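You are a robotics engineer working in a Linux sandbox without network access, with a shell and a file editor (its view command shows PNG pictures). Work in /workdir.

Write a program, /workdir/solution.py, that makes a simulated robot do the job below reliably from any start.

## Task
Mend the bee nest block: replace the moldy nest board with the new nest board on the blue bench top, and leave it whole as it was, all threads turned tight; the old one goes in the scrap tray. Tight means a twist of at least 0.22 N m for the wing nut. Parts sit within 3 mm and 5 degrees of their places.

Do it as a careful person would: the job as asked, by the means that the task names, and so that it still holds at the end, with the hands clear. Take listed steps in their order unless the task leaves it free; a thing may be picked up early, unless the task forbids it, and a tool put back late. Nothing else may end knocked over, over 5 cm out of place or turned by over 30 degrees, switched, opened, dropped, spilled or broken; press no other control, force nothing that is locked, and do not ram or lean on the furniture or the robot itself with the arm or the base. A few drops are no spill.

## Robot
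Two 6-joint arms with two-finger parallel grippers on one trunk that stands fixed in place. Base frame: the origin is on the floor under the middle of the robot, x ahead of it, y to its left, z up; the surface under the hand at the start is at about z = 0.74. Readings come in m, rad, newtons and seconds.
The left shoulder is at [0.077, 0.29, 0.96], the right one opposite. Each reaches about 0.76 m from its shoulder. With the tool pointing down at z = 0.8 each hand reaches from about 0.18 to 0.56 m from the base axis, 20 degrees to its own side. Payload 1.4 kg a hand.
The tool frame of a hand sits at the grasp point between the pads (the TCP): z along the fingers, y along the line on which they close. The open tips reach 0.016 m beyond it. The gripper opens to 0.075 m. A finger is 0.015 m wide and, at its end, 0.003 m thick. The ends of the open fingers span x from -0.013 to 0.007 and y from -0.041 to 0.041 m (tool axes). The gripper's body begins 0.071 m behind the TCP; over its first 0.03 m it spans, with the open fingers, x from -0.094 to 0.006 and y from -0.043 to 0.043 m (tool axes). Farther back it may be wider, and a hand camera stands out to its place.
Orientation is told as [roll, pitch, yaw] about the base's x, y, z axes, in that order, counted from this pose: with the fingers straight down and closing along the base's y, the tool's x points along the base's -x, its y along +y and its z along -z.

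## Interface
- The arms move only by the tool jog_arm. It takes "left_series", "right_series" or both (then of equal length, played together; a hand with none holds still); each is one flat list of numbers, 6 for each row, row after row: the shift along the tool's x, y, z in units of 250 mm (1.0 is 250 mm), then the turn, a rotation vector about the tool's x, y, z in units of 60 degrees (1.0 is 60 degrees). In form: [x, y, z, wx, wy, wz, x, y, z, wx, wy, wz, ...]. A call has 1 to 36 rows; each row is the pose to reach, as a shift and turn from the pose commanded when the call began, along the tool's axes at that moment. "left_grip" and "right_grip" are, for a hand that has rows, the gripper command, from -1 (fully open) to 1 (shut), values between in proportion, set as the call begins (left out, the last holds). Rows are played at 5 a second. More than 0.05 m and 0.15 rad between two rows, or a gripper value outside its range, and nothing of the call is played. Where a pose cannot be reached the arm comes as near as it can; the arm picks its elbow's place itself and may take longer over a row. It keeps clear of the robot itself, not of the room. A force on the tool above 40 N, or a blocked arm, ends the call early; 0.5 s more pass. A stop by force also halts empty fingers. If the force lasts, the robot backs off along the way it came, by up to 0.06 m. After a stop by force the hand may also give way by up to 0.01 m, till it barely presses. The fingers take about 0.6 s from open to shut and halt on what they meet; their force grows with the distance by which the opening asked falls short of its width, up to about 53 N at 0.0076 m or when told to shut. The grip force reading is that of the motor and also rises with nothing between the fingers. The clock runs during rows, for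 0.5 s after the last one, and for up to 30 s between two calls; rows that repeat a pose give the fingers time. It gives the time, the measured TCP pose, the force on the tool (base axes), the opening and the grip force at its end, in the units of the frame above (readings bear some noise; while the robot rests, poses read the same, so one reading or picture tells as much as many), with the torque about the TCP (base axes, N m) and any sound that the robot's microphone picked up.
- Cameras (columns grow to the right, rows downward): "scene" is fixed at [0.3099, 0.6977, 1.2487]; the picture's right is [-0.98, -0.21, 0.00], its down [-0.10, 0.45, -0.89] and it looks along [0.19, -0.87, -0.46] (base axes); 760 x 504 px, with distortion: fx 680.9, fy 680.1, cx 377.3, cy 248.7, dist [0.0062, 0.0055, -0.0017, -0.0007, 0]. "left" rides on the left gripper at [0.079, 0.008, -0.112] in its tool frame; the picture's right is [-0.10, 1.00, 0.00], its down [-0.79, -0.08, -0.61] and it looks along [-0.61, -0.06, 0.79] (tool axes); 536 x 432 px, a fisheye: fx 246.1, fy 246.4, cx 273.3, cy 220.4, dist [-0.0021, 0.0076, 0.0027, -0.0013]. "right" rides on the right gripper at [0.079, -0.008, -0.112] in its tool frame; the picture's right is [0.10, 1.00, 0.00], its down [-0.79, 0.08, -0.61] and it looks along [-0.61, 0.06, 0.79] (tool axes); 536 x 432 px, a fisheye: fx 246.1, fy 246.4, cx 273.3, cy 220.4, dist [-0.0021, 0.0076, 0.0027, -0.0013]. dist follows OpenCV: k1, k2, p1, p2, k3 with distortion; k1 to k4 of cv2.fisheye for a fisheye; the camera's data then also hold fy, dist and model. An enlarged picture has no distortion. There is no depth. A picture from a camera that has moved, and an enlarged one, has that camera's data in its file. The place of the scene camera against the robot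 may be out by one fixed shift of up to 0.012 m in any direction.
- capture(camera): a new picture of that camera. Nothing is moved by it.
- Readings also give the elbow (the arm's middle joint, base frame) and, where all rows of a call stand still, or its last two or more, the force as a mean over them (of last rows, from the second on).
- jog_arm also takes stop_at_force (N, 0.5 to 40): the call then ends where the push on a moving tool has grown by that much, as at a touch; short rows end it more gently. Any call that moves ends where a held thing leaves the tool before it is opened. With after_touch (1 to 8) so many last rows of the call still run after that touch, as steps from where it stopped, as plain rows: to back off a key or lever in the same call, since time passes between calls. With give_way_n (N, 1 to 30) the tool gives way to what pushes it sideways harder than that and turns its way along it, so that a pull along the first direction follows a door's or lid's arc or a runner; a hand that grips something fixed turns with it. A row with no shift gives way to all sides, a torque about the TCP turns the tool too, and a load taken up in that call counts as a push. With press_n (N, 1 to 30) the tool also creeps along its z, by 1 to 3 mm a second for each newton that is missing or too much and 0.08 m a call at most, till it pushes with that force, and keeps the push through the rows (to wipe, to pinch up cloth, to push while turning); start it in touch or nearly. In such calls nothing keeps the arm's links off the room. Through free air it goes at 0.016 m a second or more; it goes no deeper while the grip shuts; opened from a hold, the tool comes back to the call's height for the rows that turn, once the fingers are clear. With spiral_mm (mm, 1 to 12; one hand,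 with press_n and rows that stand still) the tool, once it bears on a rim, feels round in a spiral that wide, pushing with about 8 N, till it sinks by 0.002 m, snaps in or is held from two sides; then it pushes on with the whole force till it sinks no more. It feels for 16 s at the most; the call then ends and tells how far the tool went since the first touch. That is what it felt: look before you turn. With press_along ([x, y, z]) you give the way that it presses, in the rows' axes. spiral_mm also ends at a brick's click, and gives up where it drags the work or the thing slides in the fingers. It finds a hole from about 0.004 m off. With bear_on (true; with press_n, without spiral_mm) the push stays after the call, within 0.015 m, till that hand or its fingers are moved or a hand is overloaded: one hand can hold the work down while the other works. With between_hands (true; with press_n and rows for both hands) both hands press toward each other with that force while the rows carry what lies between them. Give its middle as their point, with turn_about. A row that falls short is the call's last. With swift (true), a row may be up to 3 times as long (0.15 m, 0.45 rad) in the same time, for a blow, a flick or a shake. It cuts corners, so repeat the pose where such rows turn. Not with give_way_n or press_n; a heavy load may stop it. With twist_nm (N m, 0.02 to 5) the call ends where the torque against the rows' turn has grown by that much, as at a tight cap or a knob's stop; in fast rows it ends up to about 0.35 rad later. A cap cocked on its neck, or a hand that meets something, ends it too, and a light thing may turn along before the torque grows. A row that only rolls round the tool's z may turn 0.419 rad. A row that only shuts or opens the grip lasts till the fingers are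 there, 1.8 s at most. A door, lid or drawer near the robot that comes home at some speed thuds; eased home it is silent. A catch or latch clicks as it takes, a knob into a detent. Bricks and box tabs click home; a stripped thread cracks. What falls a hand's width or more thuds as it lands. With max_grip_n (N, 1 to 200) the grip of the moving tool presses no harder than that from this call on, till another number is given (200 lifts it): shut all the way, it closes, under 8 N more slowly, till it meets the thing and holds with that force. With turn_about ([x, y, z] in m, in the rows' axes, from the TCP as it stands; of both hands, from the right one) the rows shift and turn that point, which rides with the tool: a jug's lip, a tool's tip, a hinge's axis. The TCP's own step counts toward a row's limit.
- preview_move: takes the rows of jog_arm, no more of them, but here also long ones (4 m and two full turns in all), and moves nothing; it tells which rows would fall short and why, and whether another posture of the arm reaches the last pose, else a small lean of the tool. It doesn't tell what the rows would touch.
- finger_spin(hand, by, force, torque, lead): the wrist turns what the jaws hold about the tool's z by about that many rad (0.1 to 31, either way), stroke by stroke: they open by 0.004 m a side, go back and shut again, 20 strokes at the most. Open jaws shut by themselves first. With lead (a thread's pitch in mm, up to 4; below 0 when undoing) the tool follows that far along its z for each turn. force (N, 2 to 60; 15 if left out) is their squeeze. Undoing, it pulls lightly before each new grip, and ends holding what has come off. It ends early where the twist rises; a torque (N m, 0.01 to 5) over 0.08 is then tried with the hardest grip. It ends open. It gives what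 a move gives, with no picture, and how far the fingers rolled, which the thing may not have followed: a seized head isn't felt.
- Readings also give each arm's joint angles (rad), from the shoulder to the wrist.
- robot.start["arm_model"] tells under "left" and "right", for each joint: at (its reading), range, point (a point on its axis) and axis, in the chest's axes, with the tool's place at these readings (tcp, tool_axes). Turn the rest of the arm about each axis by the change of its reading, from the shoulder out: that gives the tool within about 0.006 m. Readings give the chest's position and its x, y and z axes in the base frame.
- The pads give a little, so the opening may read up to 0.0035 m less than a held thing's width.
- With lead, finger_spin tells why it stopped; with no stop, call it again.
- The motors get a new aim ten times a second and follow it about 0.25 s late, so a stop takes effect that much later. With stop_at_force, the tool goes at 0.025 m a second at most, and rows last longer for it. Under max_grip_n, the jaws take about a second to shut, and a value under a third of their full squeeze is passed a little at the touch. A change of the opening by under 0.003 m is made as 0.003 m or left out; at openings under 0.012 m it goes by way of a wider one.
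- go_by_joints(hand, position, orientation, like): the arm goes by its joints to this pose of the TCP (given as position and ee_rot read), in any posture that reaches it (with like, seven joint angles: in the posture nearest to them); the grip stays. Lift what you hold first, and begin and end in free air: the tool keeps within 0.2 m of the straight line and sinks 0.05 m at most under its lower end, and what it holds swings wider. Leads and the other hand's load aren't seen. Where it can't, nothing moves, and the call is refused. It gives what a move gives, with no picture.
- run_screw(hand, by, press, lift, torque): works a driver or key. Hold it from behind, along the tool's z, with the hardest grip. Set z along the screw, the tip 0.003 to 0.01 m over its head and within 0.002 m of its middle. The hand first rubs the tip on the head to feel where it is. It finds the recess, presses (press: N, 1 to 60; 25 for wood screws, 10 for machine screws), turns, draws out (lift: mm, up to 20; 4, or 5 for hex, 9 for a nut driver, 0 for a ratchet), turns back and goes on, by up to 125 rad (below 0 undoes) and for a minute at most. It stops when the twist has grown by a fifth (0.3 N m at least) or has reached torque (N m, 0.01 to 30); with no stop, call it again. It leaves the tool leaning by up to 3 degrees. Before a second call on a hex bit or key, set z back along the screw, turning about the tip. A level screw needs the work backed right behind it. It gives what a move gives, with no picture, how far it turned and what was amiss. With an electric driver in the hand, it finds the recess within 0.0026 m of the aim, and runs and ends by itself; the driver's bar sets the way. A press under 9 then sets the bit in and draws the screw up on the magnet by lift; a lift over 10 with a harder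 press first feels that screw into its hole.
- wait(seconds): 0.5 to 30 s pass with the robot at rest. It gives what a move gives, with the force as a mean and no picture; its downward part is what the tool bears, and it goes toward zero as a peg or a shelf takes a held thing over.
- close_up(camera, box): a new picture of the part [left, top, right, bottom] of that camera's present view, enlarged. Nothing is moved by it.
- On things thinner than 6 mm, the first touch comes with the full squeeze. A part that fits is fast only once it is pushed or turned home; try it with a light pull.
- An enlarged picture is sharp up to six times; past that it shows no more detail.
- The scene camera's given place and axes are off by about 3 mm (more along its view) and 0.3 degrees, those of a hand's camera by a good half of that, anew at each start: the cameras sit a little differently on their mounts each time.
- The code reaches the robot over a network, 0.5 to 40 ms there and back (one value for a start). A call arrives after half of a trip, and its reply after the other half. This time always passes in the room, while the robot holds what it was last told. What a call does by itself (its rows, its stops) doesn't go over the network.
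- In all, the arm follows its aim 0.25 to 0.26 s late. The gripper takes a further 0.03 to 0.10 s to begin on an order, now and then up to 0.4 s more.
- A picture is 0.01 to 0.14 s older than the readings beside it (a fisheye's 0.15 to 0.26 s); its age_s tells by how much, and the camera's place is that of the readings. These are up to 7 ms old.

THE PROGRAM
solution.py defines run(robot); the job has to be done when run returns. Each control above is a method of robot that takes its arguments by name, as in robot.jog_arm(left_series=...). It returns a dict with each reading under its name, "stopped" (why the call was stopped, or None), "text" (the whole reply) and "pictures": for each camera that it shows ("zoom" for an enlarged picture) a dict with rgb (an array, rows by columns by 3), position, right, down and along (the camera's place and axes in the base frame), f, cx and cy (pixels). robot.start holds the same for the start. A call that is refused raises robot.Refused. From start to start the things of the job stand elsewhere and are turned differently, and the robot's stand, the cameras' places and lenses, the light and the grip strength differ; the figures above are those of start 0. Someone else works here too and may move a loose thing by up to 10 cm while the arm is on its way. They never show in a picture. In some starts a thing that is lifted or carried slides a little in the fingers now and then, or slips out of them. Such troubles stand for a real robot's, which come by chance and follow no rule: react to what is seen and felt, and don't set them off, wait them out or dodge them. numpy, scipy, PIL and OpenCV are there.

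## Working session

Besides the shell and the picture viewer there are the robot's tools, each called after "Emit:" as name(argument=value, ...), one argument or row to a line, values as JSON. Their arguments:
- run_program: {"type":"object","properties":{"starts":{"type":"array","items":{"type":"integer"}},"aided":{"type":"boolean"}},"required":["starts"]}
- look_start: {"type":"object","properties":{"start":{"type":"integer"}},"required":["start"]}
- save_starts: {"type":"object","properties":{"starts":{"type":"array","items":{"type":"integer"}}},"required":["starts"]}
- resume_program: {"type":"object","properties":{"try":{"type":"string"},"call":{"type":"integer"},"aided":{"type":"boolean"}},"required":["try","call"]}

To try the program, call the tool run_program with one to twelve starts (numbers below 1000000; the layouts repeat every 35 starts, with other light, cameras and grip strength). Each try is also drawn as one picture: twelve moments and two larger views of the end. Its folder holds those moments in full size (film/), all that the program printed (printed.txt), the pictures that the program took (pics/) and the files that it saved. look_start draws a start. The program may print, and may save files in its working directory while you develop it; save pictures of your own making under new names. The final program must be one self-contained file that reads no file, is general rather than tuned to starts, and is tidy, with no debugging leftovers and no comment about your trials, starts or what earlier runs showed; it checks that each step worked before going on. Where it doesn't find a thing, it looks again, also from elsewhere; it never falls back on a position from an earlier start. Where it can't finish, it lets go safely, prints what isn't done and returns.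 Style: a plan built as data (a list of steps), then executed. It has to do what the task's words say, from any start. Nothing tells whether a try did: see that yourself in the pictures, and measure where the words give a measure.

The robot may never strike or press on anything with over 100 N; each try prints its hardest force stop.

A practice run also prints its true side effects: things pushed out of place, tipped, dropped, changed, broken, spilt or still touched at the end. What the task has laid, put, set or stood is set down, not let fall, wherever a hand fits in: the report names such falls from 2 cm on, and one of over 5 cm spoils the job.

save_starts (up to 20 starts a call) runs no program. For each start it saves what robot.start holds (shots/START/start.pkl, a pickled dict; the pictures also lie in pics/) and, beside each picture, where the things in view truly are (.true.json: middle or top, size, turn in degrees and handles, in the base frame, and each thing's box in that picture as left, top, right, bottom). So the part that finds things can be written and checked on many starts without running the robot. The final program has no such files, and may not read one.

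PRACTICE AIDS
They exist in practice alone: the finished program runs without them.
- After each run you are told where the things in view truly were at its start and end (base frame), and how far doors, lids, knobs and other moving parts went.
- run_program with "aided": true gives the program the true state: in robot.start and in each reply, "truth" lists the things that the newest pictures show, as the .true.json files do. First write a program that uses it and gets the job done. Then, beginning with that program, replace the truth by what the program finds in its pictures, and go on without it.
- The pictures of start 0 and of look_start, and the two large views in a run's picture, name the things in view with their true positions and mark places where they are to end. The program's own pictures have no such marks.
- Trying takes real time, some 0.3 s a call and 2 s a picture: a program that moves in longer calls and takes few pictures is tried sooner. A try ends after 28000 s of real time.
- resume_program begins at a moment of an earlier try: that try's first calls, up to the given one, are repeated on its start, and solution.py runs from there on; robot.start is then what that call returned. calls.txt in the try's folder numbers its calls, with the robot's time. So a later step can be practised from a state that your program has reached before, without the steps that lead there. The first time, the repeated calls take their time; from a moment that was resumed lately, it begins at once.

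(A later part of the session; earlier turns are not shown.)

```bash
cd /workdir/dev && cat src/a_geom.py src/b_vision.py
```

```text
"""Mend the bee nest block: swap its moldy board for the new one and bolt it up again."""
import itertools

import cv2
import numpy as np
from scipy import linalg, ndimage
from scipy.spatial import ConvexHull
from scipy.spatial.transform import Rotation

MM = 0.001
DEG = np.pi / 180

BENCH_Z = 0.74
ROBOT_STAND = np.array([0.33, 2.0, 0.86])
FOOT = np.array([190, 100, 22]) * MM
BOARD = np.array([150, 58, 15]) * MM
ROOF = np.array([160, 58, 16]) * MM
TRAY = np.array([215, 125, 22]) * MM
NUT = np.array([34, 13, 19]) * MM
SIZES = {"foot": FOOT, "board": BOARD, "roof": ROOF, "tray": TRAY, "nut": NUT, "toppled": NUT[[2, 0, 1]]}
TRAY_FLOOR = 4 * MM
BOARD_COUNT = 5
RIBS = np.array([[-29, -25.5], [-17.75, -14.25], [-6.5, 6.5], [14.25, 17.75], [25.5, 29]]) * MM
GROOVE_FLOOR = 7 * MM
ROD_X = 58 * MM
ROD_TOP = 129 * MM
HOLE_RADIUS = 3.3 * MM
SEAT = FOOT[2] + BOARD_COUNT * BOARD[2] + ROOF[2]
HUB_RADIUS = 6.5 * MM
HUB_HEIGHT = 9 * MM
WING = np.array([[5, 1], [10.9, 3], [16.95, 11], [16.95, 17.1], [13.8, 19.1], [8.85, 17.2], [5.25, 9]]) * MM
WING_THICKNESS = 3.1 * MM
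PITCH = 1 * MM
THREAD_LENGTH = 6 * MM
FULL_OPENING = 75 * MM
BLOCK_WEIGHT = 5.0


class Trouble(Exception):
    """A step did not work."""


# ---------------------------------------------------------------- poses (4 x 4 matrices)

inv = np.linalg.inv


def pose(position=(0, 0, 0), turn=(0, 0, 0)):
    """The pose with this position and this rotation vector or rotation matrix."""
    T = np.eye(4)
    T[:3, :3] = turn if np.ndim(turn) == 2 else Rotation.from_rotvec(turn).as_matrix()
    T[:3, 3] = position
    return T


def nudge(six):
    return pose(six[:3], six[3:])


def as_six(T):
    """Position and rotation vector of a pose, or of each of several."""
    return np.concatenate([T[..., :3, 3], Rotation.from_matrix(T[..., :3, :3]).as_rotvec()], -1)


def twist(T, goal):
    """The shift and the turn, in base axes, that lead from a pose to another."""
    turn = Rotation.from_matrix(goal[..., :3, :3] @ T[..., :3, :3].swapaxes(-1, -2)).as_rotvec()
    return np.concatenate([goal[..., :3, 3] - T[..., :3, 3], turn], -1)


def level(x, y, z, yaw):
    return pose((x, y, z), (0, 0, yaw))


def raised(T, dz):
    return pose((0, 0, dz)) @ T


def turned(T, yaw):
    return T @ level(0, 0, 0, yaw)


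def both_ways(T):
    return np.stack([T, turned(T, np.pi)], -3).reshape(-1, 4, 4)


def distance(A, B):
    return np.linalg.norm(A[..., :3, 3] - B[..., :3, 3], axis=-1)


def yaw_of(T):
    return np.arctan2(T[1, 0], T[0, 0])


def tilt_of(T):
    return np.arccos(np.clip(T[2, 2], -1, 1))


def wrap(angle, period=2 * np.pi):
    return (angle + period / 2) % period - period / 2


def carry(T, points):
    return np.asarray(points) @ T[..., :3, :3].swapaxes(-1, -2) + T[..., None, :3, 3]


def unit(v):
    return v / np.linalg.norm(v, axis=-1, keepdims=True)


def corners(low, high):
    return np.array(list(itertools.product(*zip(low, high))))


def box(size):
    """The corners of a box that stands on the origin."""
    return corners(size * [-0.5, -0.5, 0], size * [0.5, 0.5, 1])


def lattice(*axes):
    return np.stack(np.meshgrid(*axes, indexing="ij"), -1)


def gap_to_box(points, T, size):
    """How far points are outside a box that stands on a pose."""
    out = np.abs(carry(inv(T), points) - size * [0, 0, 0.5]) - size / 2
    return np.linalg.norm(out.clip(0), axis=-1) + out.max(-1).clip(None, 0)


# ---------------------------------------------------------------- shapes

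class Shape:
    """Points on a thing's edges, and the convex solids that it is made of.

    A row of `marks` holds a point, the edge's direction there and, where it is
    known, the direction toward the brighter side. A solid is a list of planes.
    """

    def __init__(self, marks=(), solids=()):
        self.marks = np.reshape(marks, (-1, 3, 3))
        self.solids = list(solids)

    def __add__(self, other):
        return Shape(np.concatenate([self.marks, other.marks]), self.solids + other.solids)

    def at(self, T):
        marks = self.marks @ T[:3, :3].T
        marks[:, 0] += T[:3, 3]
        return Shape(marks, [planes @ inv(T) for planes in self.solids])

    def blank(self, margin=0.0):
        """The same solids, grown by the margin, as something that only hides."""
        return Shape(solids=[planes - [0, 0, 0, margin] for planes in self.solids])

    def hides(self, points, eye):
        hidden = np.zeros(len(points), bool)
        for planes in self.solids:
            outside = points @ planes[:, :3].T + planes[:, 3] + 0.15 * MM
            rate = (eye - points) @ planes[:, :3].T + 1e-12
            enter = np.where(rate < 0, -outside / rate, 0).max(1)
            leave = np.where(rate > 0, -outside / rate, 1).min(1)
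            hidden |= np.maximum(enter, 0) < np.minimum(leave, 1)
        return hidden

    def seen_from(self, eye):
        return self.marks[~self.hides(self.marks[:, 0], eye)]


def solid(points):
    return Shape(solids=[np.unique(ConvexHull(points).equations.round(9), axis=0)])


def line(a, b, step, bright=(0, 0, 0)):
    a, b = np.array(a, float), np.array(b, float)
    n = max(1, round(np.linalg.norm(b - a) / step))
    return Shape([[a + (b - a) * (k + 0.5) / n, unit(b - a), bright] for k in range(n)])


def circle(centre, radius, count, bright=0):
    rays = [np.array([np.cos(a), np.sin(a), 0]) for a in np.arange(count) * 2 * np.pi / count]
    return Shape([[centre + radius * r, (-r[1], r[0], 0), bright * r] for r in rays])


def total(shapes):
    return sum(shapes, Shape())


def cuboid(size, step=4 * MM):
    points = box(size)
    edges = [line(a, b, step) for a, b in itertools.combinations(points, 2) if (a != b).sum() == 1]
    return total(edges) + solid(points)


def holes(height):
    return total(circle((x, 0, height), HOLE_RADIUS, 12, 1) for x in (-ROD_X, ROD_X))


def board_shape():
    x, y, z = BOARD * [0.5, 0.5, 1]
    shape = holes(z) + solid(corners((-x, -y, 0), (x, y, GROOVE_FLOOR + MM)))
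    for a, b in RIBS:
        shape += solid(corners((-x, a, 0), (x, b, z)))
        for side, inward in ((a, 1), (b, -1)):
            outer = abs(side) > y - MM
            shape += line((-x, side, z), (x, side, z), (4 if outer else 9) * MM, (0, 0 if outer else inward, 0))
        shape += total(line((end, a, z), (end, b, z), 1.8 * MM) for end in (-x, x))
    for s in (-1, 1):
        shape += line((-x, s * y, 0), (x, s * y, 0), 6 * MM) + line((s * x, -y, 0), (s * x, y, 0), 4 * MM)
    return shape


def nut_shape():
    rim = circle((0, 0, HUB_HEIGHT), HUB_RADIUS, 32)
    shape = rim + circle((0, 0, HUB_HEIGHT), HOLE_RADIUS, 20) + circle((0, 0, 0), HUB_RADIUS, 10)
    shape += solid(np.vstack([rim.marks[::2, 0], rim.marks[::2, 0] * [1, 1, 0]]))
    for end in (-1, 1):
        faces = [[(end * x, side * WING_THICKNESS / 2, z) for x, z in WING] for side in (-1, 1)]
        shape += solid(faces[0] + faces[1])
        shape += total(line(a, b, 1.3 * MM) for face in faces for a, b in zip(face[1:], face[2:]))
        shape += total(line(a, b, 1.3 * MM) for a, b in list(zip(*faces))[2:])
    return shape


def tray_shape():
    x, y, z = TRAY * [0.5, 0.5, 1]
    r = 12 * MM
    sides = [line((r - x, s * y, z), (x - r, s * y, z), 5 * MM) + line((s * x, r - y, z), (s * x, y - r, z), 5 * MM)
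             for s in (-1, 1)]
    return total(sides)


RODS = total(solid(corners((x - 3 * MM, -3 * MM, 0), (x + 3 * MM, 3 * MM, ROD_TOP))) for x in (-ROD_X, ROD_X))
# A toppled nut rests on its hub (90 degrees) or on its wings (117 degrees); this is the pose between the two.
ON_SIDE = turned(pose(turn=(0, -103 * DEG, 0)) @ pose((HUB_RADIUS, 0, -HUB_HEIGHT)), 90 * DEG)
SHAPES = {"foot": cuboid(FOOT) + RODS, "board": board_shape(), "roof": cuboid(ROOF) + holes(ROOF[2]),
          "tray": tray_shape(), "nut": nut_shape(), "toppled": nut_shape().at(ON_SIDE)}
BULK = {**SHAPES, "board": solid(box(BOARD))}


def fingertip_outline(side):
    """The outline that the hand's camera sees of a fully open finger."""
    def spot(x, out, z):
        return np.array([x * MM, side * (FULL_OPENING / 2 + out * MM), z * MM])

    knee, heel = spot(7.8, 6.1, -13), spot(-5.9, 0, 14.8)
    return (line(spot(7.8, 1.25, 14.8), knee, 2 * MM, (0, side, 0))
            + line(knee, spot(7.8, 17.2, -40), 2 * MM, (0, side, 0))
            + line(spot(5, 0, 14.8), heel, 1.5 * MM, (0, 0, 1))
            + line(heel, spot(-28.1, 0, -15), 2 * MM, (-1, 0, 0)))


def finger(side, opening):
    """The corners of a finger in the tool frame."""
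    points = [(7, 0, 16), (-4, 0, 16), (7, 3, 16), (-4, 3, 16), (9, 0, -71), (-80, 0, -71),
              (9, 26, -60), (-80, 26, -60), (9, 26, -71), (-80, 0, -60)]
    return (np.array(points) * MM + [0, opening / 2, 0]) * [1, side, 1]


def hand_shape(opening):
    body = corners(np.array([-94, -50, -200]) * MM, np.array([8, 50, -58]) * MM)
    return solid(finger(-1, opening)) + solid(finger(1, opening)) + solid(body)


def hand_points(opening):
    """Points all over the underside of the hand: fingers, body, wrist and camera."""
    tip, root = lattice([7, 1, -5], [0, 3], [16]), lattice([9, -35, -80], [0, 26], [-60])
    one = np.linspace(tip, root, 5).reshape(-1, 3) + [0, opening / 2 / MM, 0]
    body = lattice(np.linspace(-94, 8, 5), np.linspace(-50, 50, 5), [-62]).reshape(-1, 3)
    wrist = lattice([-100, -45, 10], [-50, 0, 50], [-130, -220]).reshape(-1, 3)
    camera = 30 * unit(lattice([-1, 0, 1], [-1, 0, 1], [0.1, 1.2]).reshape(-1, 3)) + [85, 0, -118]
    return np.vstack([one, one * [1, -1, 1], body, wrist, camera]) * MM


# ---------------------------------------------------------------- pictures

FEWEST_MARKS = 40


class Picture:
    def __init__(self, data):
        self.rgb = cv2.GaussianBlur(np.asarray(data["rgb"], np.float32), (0, 0), 0.7)
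        self.focal = np.array([data["f"], data.get("fy", data["f"])])
        self.centre = np.array([data["cx"], data["cy"]]) - 0.5
        self.fisheye = data["dist"] if data.get("model") == "fisheye" else None
        axes = np.array([data["right"], data["down"], data["along"]]).T
        self.told_pose = pose(data["position"], Rotation.from_matrix(axes).as_matrix())

    def project(self, points):
        """The pixels of points that are given in the camera's frame."""
        if self.fisheye is None:
            flat = points[..., :2] / np.maximum(points[..., 2:], MM)
        else:
            radius = np.linalg.norm(points[..., :2], axis=-1, keepdims=True) + 1e-12
            angle = np.arctan2(radius, points[..., 2:])
            bent = angle * np.polyval([*self.fisheye[::-1], 1], np.minimum(angle, 1.3) ** 2)
            flat = points[..., :2] * bent / radius
        return flat * self.focal + self.centre

    def covers(self, pixels, margin=4):
        size = np.array(self.rgb.shape[1::-1])
        inside = ((pixels > margin) & (pixels < size - 1 - margin)).all(-1)
        if self.fisheye is not None:
            inside &= np.linalg.norm((pixels - self.centre) / self.focal, axis=-1) < 1.04
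        return inside

    def colours(self, pixels):
        return cv2.remap(self.rgb, pixels.astype(np.float32), None, cv2.INTER_LINEAR,
                         borderMode=cv2.BORDER_REPLICATE)


class Edges:
    """What a picture shows across the visible edges of a shape, with the shape at a given pose."""

    STEP = 0.5

    def __init__(self, picture, shape, T):
        marks = shape.seen_from(inv(T)[:3, 3])
        marks = marks[picture.covers(picture.project(carry(T, marks[:, 0])))]
        if len(marks) < FEWEST_MARKS:
            raise Trouble("the thing is out of view")
        points = marks[:, 0]
        self.picture = picture
        self.pixels = picture.project(carry(T, points))
        moved = [picture.project(carry(T, points + 1e-5 * axis)) for axis in np.eye(3)]
        slope = np.stack(moved - self.pixels, 2) / 1e-5
        self.along = unit(np.einsum("nij,nj->ni", slope, marks[:, 1]) + 1e-9)
        self.across = self.along[:, ::-1] * [1, -1]
        pull = np.einsum("ni,nij->nj", self.across, slope)
        self.sign = np.sign((pull * marks[:, 2]).sum(1))
        self.jacobian = np.hstack([pull, np.cross(points, pull)])

    def steps(self, reach):
        """The step in colour at offsets up to `reach` px across each edge, and its contrast from 0 to 1."""
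        offsets = np.arange(-reach - 1, reach + 1.1, self.STEP)
        spots = self.pixels[:, None] + offsets[:, None] * self.across[:, None]
        profile = np.mean([self.picture.colours(spots + s * self.along[:, None]) for s in (-1, 0, 1)], 0)
        change = profile[:, 2:] - profile[:, :-2]
        step = np.linalg.norm(change, axis=2)
        step[change.sum(2) * self.sign[:, None] < 0] = 0
        relative = (step / (profile[:, 1:-1].mean(2) + 40)) ** 2
        return offsets[1:-1], step, relative / (relative + 0.07 ** 2)

    def nearest(self, window):
        """The offset and the contrast of the likeliest edge near each mark."""
        offsets, step, contrast = self.steps(np.ceil(2 * window))
        peak = (step[:, 1:-1] >= step[:, :-2]) & (step[:, 1:-1] > step[:, 2:])
        merit = peak * np.sqrt(step[:, 1:-1]) * contrast[:, 1:-1] * np.exp(-0.5 * (offsets[1:-1] / window) ** 2)
        n, k = np.arange(len(merit)), merit.argmax(1) + 1
        a, b, c = step[n, k - 1], step[n, k], step[n, k + 1]
        shift = np.clip(0.5 * (a - c) / np.minimum(a - 2 * b + c, -1e-6), -1, 1)
        return offsets[k] + shift * self.STEP, contrast[n, k] * peak[n, k - 1]


def search_pose(picture, shape, T, spread):
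    """Anneal a swarm of poses around T; the best ones, no two alike."""
    edges = Edges(picture, shape, T)
    reach = np.linalg.norm(edges.jacobian * spread, axis=1).mean()
    offsets, step, contrast = edges.steps(np.ceil(3.5 * reach + 3))
    contrast = (contrast * (step >= ndimage.maximum_filter1d(step, 3, axis=1))).astype(np.float32)
    first = np.arange(len(contrast)) * len(offsets)
    random = np.random.default_rng(0)
    swarm, scale = np.zeros((1, 6)), 1.0
    while True:
        width = max(0.22 * reach * scale, 0.9)
        kernel = np.exp(-0.5 * (np.arange(-round(6 * width), round(6 * width) + 1) * Edges.STEP / width) ** 2)
        field = ndimage.grey_dilation(contrast, structure=kernel[None] - 1).clip(0)
        born = swarm[random.integers(len(swarm), size=5000)] + random.normal(size=(5000, 6)) * spread * scale
        swarm = np.vstack([swarm, born])
        shifts = (swarm @ edges.jacobian.T).astype(np.float32)
        cells = np.rint((shifts - offsets[0]) / Edges.STEP).clip(0, len(offsets) - 1).astype(int)
        score = field.ravel()[cells + first].mean(1) - 0.002 * ((swarm / spread) ** 2).sum(1)
        best = np.argsort(-score)[:120]
        swarm, shifts = swarm[best], shifts[best]
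        if reach * scale < 2:
            break
        scale *= 0.5
    chosen = []
    for k in range(len(swarm)):
        if len(chosen) < 3 and all(np.std(shifts[k] - shifts[j]) > 2.5 for j in chosen):
            chosen.append(k)
    return [T @ nudge(swarm[k]) for k in chosen]


class Fit:
    """A shape's pose in the camera's frame, drawn onto the edges of a picture.

    Its quality is the share of edges found, lengthwise or crosswise, whichever is less.
    """

    def __init__(self, picture, shape, T, guess, spread):
        prior = np.diag(1 / (2 * spread) ** 2)
        for window in (4, 3, 2, 1.5, 1.2):
            edges = Edges(picture, shape, T)
            offset, contrast = edges.nearest(window)
            back, move = as_six(inv(T) @ guess), np.zeros(6)
            for _ in range(4):
                miss = offset - edges.jacobian @ move
                weighted = edges.jacobian.T * (contrast / (1 + (miss / (0.4 * window)) ** 2))
                information = weighted @ edges.jacobian + prior
                move = np.linalg.solve(information, weighted @ offset + prior @ back)
            T = T @ nudge(move)
        self.pose, self.covariance = T, inv(information)
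        hits = contrast * np.exp(-0.5 * miss ** 2)
        shares = unit(edges.jacobian[:, :2] + 1e-9) ** 2
        self.quality = (hits @ shares / (shares.sum(0) + 1)).min()


def fit_shape(picture, shape, guess, spread):
    """The best fit near a guessed pose, whose error is `spread` (x, y, z, and the turn about each)."""
    try:
        fits = [Fit(picture, shape, T, guess, spread) for T in search_pose(picture, shape, guess, spread)]
    except Trouble:
        return None
    return max(fits, key=lambda fit: fit.quality)
```

```bash
cd /workdir/dev && cat src/c_chain.py src/d_arm.py
```

```text
# ---------------------------------------------------------------- kinematics

TOOL_DOWN = np.diag([-1.0, 1.0, -1.0])


class Chain:
    """The six joints of an arm. All methods take one posture or pose, or several."""

    def __init__(self, start, side):
        model = start["arm_model"][side]
        moving = [k for k, (low, high) in enumerate(model["range"]) if high > low]
        chest = pose(start["chest position"])
        self.at = np.array(model["at"])[moving]
        self.range = np.array(model["range"])[moving].T
        self.points = carry(chest, np.array(model["point"])[moving])
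        self.axes = unit(np.array(model["axis"])[moving])
        self.tool = chest @ pose(model["tcp"], Rotation.from_matrix(np.transpose(model["tool_axes"])).as_matrix())
        self.screws = np.zeros((6, 4, 4))
        self.screws[:, :3, :3] = np.cross(np.eye(3), self.axes[:, None])
        self.screws[:, :3, 3] = np.cross(self.points, self.axes)

    def _walk(self, q):
        T, axes, points = np.broadcast_to(np.eye(4), q.shape[:-1] + (4, 4)), [], []
        for k, screw in enumerate(self.screws):
            axes.append(T[..., :3, :3] @ self.axes[k])
            points.append(T[..., :3, :3] @ self.points[k] + T[..., :3, 3])
            angle = (q[..., k] - self.at[k])[..., None, None]
            T = T @ (np.eye(4) + np.sin(angle) * screw + (1 - np.cos(angle)) * (screw @ screw))
        T, axes, points = T @ self.tool, np.stack(axes, -2), np.stack(points, -2)
        return T, np.concatenate([np.cross(axes, T[..., None, :3, 3] - points), axes], -1).swapaxes(-1, -2)

    def forward(self, q):
        return self._walk(np.asarray(q))[0]

    def jacobian(self, q):
        return self._walk(np.asarray(q))[1]

    def bearing(self, T):
        """The direction from the shoulder's upright axis to a pose."""
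        return np.arctan2(T[..., 1, 3] - self.points[0, 1], T[..., 0, 3] - self.points[0, 0])

    def inverse(self, goal):
        """The elbow-up posture at a pose; NaN where the arm is too short."""
        count, goal = np.shape(goal)[:-2], np.reshape(goal, (-1, 4, 4))
        swing = wrap(self.bearing(goal) - self.bearing(self.tool))
        heading = np.arctan2(-goal[..., 0, 1], goal[..., 1, 1]) - np.arctan2(-self.tool[0, 1], self.tool[1, 1])
        q = np.tile(self.at, (len(goal), 1))
        q[..., 0] += swing * np.sign(self.axes[0, 2])
        q[..., 5] += (heading - swing) * np.sign(self.axes[5, 2])
        for _ in range(16):
            T, J = self._walk(q)
            miss = twist(T, goal)
            if np.abs(miss).max() < 1e-6:
                break
            Jt = J.swapaxes(-1, -2)
            step = np.linalg.solve(Jt @ J + 1e-5 * np.eye(6), Jt @ miss[..., None])[..., 0]
            q += step / np.maximum(1, np.abs(step).max(-1, keepdims=True) / 0.4)
        q[..., 5] = wrap(q[..., 5])
        q[np.abs(miss).max(-1) > 1e-4] = np.nan
        return q.reshape(count + (6,))

    def approach(self, q, goal, tolerance, freedom, load=np.eye(4)):
        """The posture near q that best trades the distance of the tool's load from a pose against each joint's turn."""
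        T, J = self._walk(np.asarray(q))
        J[:3] += np.cross(J[3:].T, (T @ load - T)[:3, 3]).T
        for_goal, miss = J / tolerance[:, None], twist(T @ load, goal) / tolerance
        return q + np.linalg.solve(for_goal.T @ for_goal + np.diag(freedom ** -2.0), for_goal.T @ miss)

    def slack(self, q, offsets):
        """How far, in rad, a posture is from the ends of the joints and from a straight elbow."""
        ends = np.minimum(q - offsets - self.range[0], self.range[1] - q + offsets).min(-1)
        return np.nan_to_num(np.minimum(ends, 0.5 * (q[..., 2] - 0.3)), nan=-1)


# ---------------------------------------------------------------- what is known, and how well

class Belief:
    """A Kalman filter over the errors of both arms and the places of the things."""

    def __init__(self):
        self.mean = np.zeros(0)
        self.covariance = np.zeros((0, 0))

    def add(self, mean, sigma):
        self.mean = np.append(self.mean, mean)
        self.covariance = linalg.block_diag(self.covariance, np.diag(np.square(sigma)))
        return np.arange(len(self.mean) - len(mean), len(self.mean))

    def copy(self, source, target):
        """Make some entries a copy of others, so that later news about the arms corrects both."""
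        order = np.arange(len(self.mean))
        order[target] = source
        self.mean, self.covariance = self.mean[order], self.covariance[np.ix_(order, order)]

    def loosen(self, index, sigma):
        self.covariance[index, index] += np.square(sigma)

    def fade(self, index, keep, sigma):
        """Keep only a share of what is known about these entries."""
        self.mean[index] *= keep
        self.covariance[index] *= keep[:, None]
        self.covariance[:, index] *= keep
        self.loosen(index, sigma * np.sqrt(1 - keep ** 2))

    def linearise(self, index, function, x):
        """A function of some entries at x: its value, its slope and its covariance."""
        value = function(x)
        slope = np.transpose([function(x + 1e-6 * axis) - value for axis in np.eye(len(x))]) / 1e-6
        return value, slope, slope @ self.covariance[np.ix_(index, index)] @ slope.T

    def update(self, index, residual, noise):
        """Draw residual(entries) toward zero, unless that would be too great a surprise."""
        mean = self.mean
        for _ in range(3):
            miss, slope, spread = self.linearise(index, residual, mean[index])
            news = slope @ (mean - self.mean)[index] - miss
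            gain = self.covariance[:, index] @ slope.T @ inv(spread + noise)
            mean = self.mean + gain @ news
        if news @ inv(spread + noise) @ news > 45:
            return False
        self.mean = mean
        self.covariance = self.covariance - gain @ (spread + noise) @ gain.T
        return True


# ---------------------------------------------------------------- moving an arm

FRICTION = np.array([5, 13.5, 7.5, 6, 7, 6]) * 1e-3
SAG = np.array([0, 0, -3, 0, 0, 0]) * 1e-3
PLAY = np.array([2.7, 1.5, 1.3, 1.2, 1.7, 1.1]) * 1e-3
BEND, WOBBLE = 2.5e-3, 1.3e-3
STIFFNESS = np.array([80, 80, 80, 10, 10, 10])
FAST, STEADY, SLOW, CREEP = 36 * MM, 22 * MM, 8 * MM, 3 * MM
BLOCKED = 8 * MM
TOUCH, UP = np.zeros(3), np.array([0, 0, 1.0])


def six(shift, turn):
    return np.repeat([shift, turn], 3)


def eased(rows):
    """Shares of a path, one for each row, that start and end gently."""
    count = int(np.ceil(rows)) + 2
    k = np.arange(1, count + 1)
    pace = np.minimum(np.minimum(k, k[::-1]), 3)
    return np.cumsum(pace) / pace.sum()


def strides(poses):
    """The lengths of the steps between poses; a turn counts as it shows a sixth of a metre away."""
    steps = twist(poses[:-1], poses[1:]).reshape(-1, 2, 3)
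    return (np.linalg.norm(steps, axis=2) / [1, 6]).max(1)


class Arm:
    """An arm, moved by true poses: its joints' offsets, play and friction are learnt and allowed for."""

    def __init__(self, robot, side, belief):
        self.robot, self.side, self.belief = robot, side, belief
        self.sign = 1 if side == "left" else -1
        self.chain = Chain(robot.start, side)
        self.offsets = belief.add(np.zeros(6), np.full(6, 0.03))
        self.bend = belief.add(np.zeros(6), np.full(6, BEND))
        self.wobble = belief.add(np.zeros(6), np.full(6, WOBBLE))
        self.play = belief.add(PLAY, 0.3 * PLAY)
        self.mount = belief.add(np.zeros(6), six(2 * MM, 0.003))
        self.errors = np.concatenate([self.offsets, self.bend, self.wobble, self.play, self.mount])
        self.friction, self.sag, self.lag = FRICTION.copy(), SAG.copy(), np.zeros(6)
        self.motors, self.command = self.chain.at, None
        self.fingers_found = self.calibrated = False
        self.read(robot.start)
        self.whole_view = Picture(robot.start["pictures"][side])
        self.told_mount = inv(self.chain.forward(self.motors)) @ self.whole_view.told_pose

    def read(self, reply):
        """Take in a reply; the joint angles and the pose each make up for the other's rounding."""
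        turn = Rotation.from_euler("xyz", reply[self.side + "_ee_rot"]).as_matrix() @ TOOL_DOWN
        told = pose(reply[self.side + "_position"], turn)
        angles = np.delete(reply[self.side + "_joint angles"], 2)
        self.pass_through(self.chain.approach(angles, told, six(0.18 * MM, 7e-4), np.full(6, 6e-4)))
        self.opening = reply[self.side + "_width"]
        self.twist = reply[self.side + "_wrist_torque"][2]

    def pass_through(self, motors):
        """Each link trails its motor within the gear's play, and grows less well known as it turns."""
        gone = motors - self.motors
        self.lag = np.clip(self.lag + gone / PLAY, -1, 1)
        self.belief.fade(self.bend, np.exp(-np.abs(gone) / 0.8), BEND)
        self.belief.fade(self.wobble, np.exp(-np.abs(gone) / 0.02), WOBBLE)
        self.motors = motors

    def joints(self, errors=None):
        errors = self.belief.mean[self.errors] if errors is None else errors
        offsets, bend, wobble, play, _ = errors.reshape(5, 6)
        return self.motors + offsets + bend + wobble - play * self.lag

    def pose(self):
        return self.chain.forward(self.joints())

    def camera(self, errors=None):
        errors = self.belief.mean[self.errors] if errors is None else errors
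        return self.chain.forward(self.joints(errors)) @ self.told_mount @ nudge(errors[-6:])

    def slack(self, poses):
        return self.chain.slack(self.chain.inverse(poses), self.belief.mean[self.offsets])

    def sees(self, points):
        return self.whole_view.covers(self.whole_view.project(carry(inv(self.camera()), points)))

    def view(self, picture, motors):
        """A whole picture that was taken at these motor angles, placed by all that is known of the arm by now."""
        tool = self.chain.forward(motors + self.belief.mean[self.offsets])
        return View(picture, tool @ self.told_mount @ nudge(self.belief.mean[self.mount]),
                    hand_shape(FULL_OPENING).blank(2 * MM).at(tool))

    def photo(self, points=None, margin=12):
        """The camera's whole view, or a close-up of these points."""
        if points is None:
            return Picture(self.robot.capture(camera=self.side)["pictures"][self.side])
        size = np.array(self.whole_view.rgb.shape[1::-1])
        pixels = self.whole_view.project(carry(inv(self.camera()), points)).clip(0, size)
        low, high = pixels.min(0) - margin, pixels.max(0) + margin
        span = np.clip((high - low).max(), 110, 330)
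        corner = np.clip((low + high - span) / 2, 0, size - span)
        reply = self.robot.close_up(camera=self.side, box=[int(v) for v in (*corner, *(corner + span))])
        return Picture(reply["pictures"]["zoom"])

    def find_fingers(self):
        """Learn from the open fingers' outline how the camera sits on the hand."""
        picture = self.photo(carry(self.pose(), corners((-0.03, -0.06, -0.04), (0.008, 0.06, 0.016))), 4)
        outline = fingertip_outline(1) + fingertip_outline(-1)
        fit = fit_shape(picture, outline, inv(self.told_mount), six(2 * MM, 0.003))
        return fit is not None and fit.quality > 0.5 and self.belief.update(
            self.mount, lambda x: as_six(inv(self.told_mount @ nudge(x) @ fit.pose)),
            fit.covariance + np.diag(six(0.3 * MM, 0.003) ** 2))

    def anchor(self):
        """Make the pose that is read the commanded one."""
        motors = np.clip(self.motors, *(self.chain.range + [[0.003], [-0.003]]))
        T = self.chain.forward(motors)
        turn = Rotation.from_matrix(T[:3, :3] @ TOOL_DOWN).as_euler("xyz")
        self.read(self.robot.go_by_joints(hand=self.side, position=T[:3, 3].tolist(), orientation=turn.tolist(),
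                                          like=np.insert(motors, 2, 0).tolist()))
        self.command = motors

    def send(self, commands, via=(), **options):
        """Play joint commands as rows of jog_arm; False if they ended at the twist that was asked for."""
        for first in range(0, len(commands), 36):
            if self.command is None:
                self.anchor()
            batch = np.clip(commands[first:first + 36], *(self.chain.range + [[0.003], [-0.003]]))
            rows = as_six(inv(self.chain.forward(self.command)) @ self.chain.forward(batch))
            for before, row in zip(rows[:, 3:], rows[1:, 3:]):
                if before @ row < -4:
                    row -= 2 * np.pi * unit(row)
            steps = np.linalg.norm(np.diff(rows, axis=0, prepend=0).reshape(-1, 2, 3), axis=2)
            swift = {"swift": True} if (steps > [0.049, 0.147]).any() else {}
            series = (rows / six(0.25, 60 * DEG)).ravel().tolist()
            reply = self.robot.jog_arm(**{self.side + "_series": series}, **swift, **options)
            self.command = batch[-1]
            if reply["stopped"] or "out of reach" in reply["text"]:
                self.read(reply)
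                self.command = None
                if "torque" in (reply["stopped"] or "") and "twist_nm" in options:
                    return False
                raise Trouble(f"the {self.side} arm stopped short: {reply['stopped'] or 'out of reach'}")
        for motors in via:
            self.pass_through(motors)
        self.read(reply)
        return True

    def ways(self, path):
        """The direction in which each joint runs at each posture of a path; 0 for one that stays."""
        ways, farthest, since = np.zeros_like(path), self.joints(), np.zeros(6, int)
        for k, posture in enumerate(path):
            for j, gone in enumerate(posture - farthest):
                onward, clear = gone * ways[k, j] > 0, abs(gone) > 1e-3
                if clear and not onward:
                    ways[since[j]:, j] = np.sign(gone)
                if clear or onward:
                    farthest[j], since[j] = posture[j], k + 1
        return ways

    def follow(self, path, rest=2, push=None, **options):
        """Run through true postures.

        In contact, `push` is the force (base axes) to press with beyond what the path itself causes.
        """
        if np.isnan(path).any():
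            raise Trouble(f"the {self.side} arm cannot reach there")
        path = np.vstack([path] + [path[-1]] * rest)
        ways, before = self.ways(path), self.motors
        motors = before + path - self.joints() + (ways - self.lag) * np.abs(ways) * self.belief.mean[self.play]
        commands = motors + self.sag + ways * self.friction
        if push is not None:
            commands += np.einsum("nij,i->nj", self.chain.jacobian(path)[:, :3], push) / STIFFNESS
        if not self.send(commands, motors[:-2 - rest], **options):
            return False
        if push is None:
            short = np.clip(motors[-1] - self.motors, -0.008, 0.008) * (np.abs(self.motors - before) > 0.003)
            self.sag += 0.13 * short
            self.friction = np.clip(self.friction + 0.13 * short * ways[-1], 0.4 * FRICTION, 1.6 * FRICTION)
        return True

    def line(self, goal, pace=SLOW, **options):
        """Move the tool straight to a pose."""
        start = self.pose()
        way = as_six(inv(start) @ goal)
        shares = eased(strides(np.array([start, goal]))[0] / pace)
        return self.follow(self.chain.inverse([start @ nudge(way * share) for share in shares]), **options)

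    def run_along(self, trail, pace, **options):
        """Move along a close sequence of postures."""
        gone = np.append(0, np.cumsum(strides(self.chain.forward(trail)) + 1e-9))
        marks = eased(gone[-1] / pace) * gone[-1]
        return self.follow(np.transpose([np.interp(marks, gone, angles) for angles in trail.T]), **options)

    def settle(self, goal, tolerance, **options):
        """Move on toward a pose, asking a little less each time; False if something keeps the tool from it."""
        for k in range(6):
            if distance(self.pose(), goal) < tolerance * (1 + 0.25 * k):
                break
            self.line(goal, **options)
            if distance(self.pose(), goal) > BLOCKED:
                return False
        return distance(self.pose(), goal) < 3 * tolerance

    def relax(self):
        """Stay here, with no push left in the joints."""
        self.send(np.array([self.motors + self.sag] * 2))

    def grip(self, opening):
        self.send(np.array([self.motors + self.sag] * 4), **{self.side + "_grip": 1 - 2 * opening / FULL_OPENING})

    def dipped(self, depth):
        """The posture with the tool lowered by the shoulder alone, which is the truest way down."""
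        q = self.joints()
        q[1] -= depth / self.chain.jacobian(q)[2, 1]
        return q

    def dip(self, depth):
        self.follow(np.linspace(self.joints(), self.dipped(depth), 4)[1:], push=TOUCH)
```

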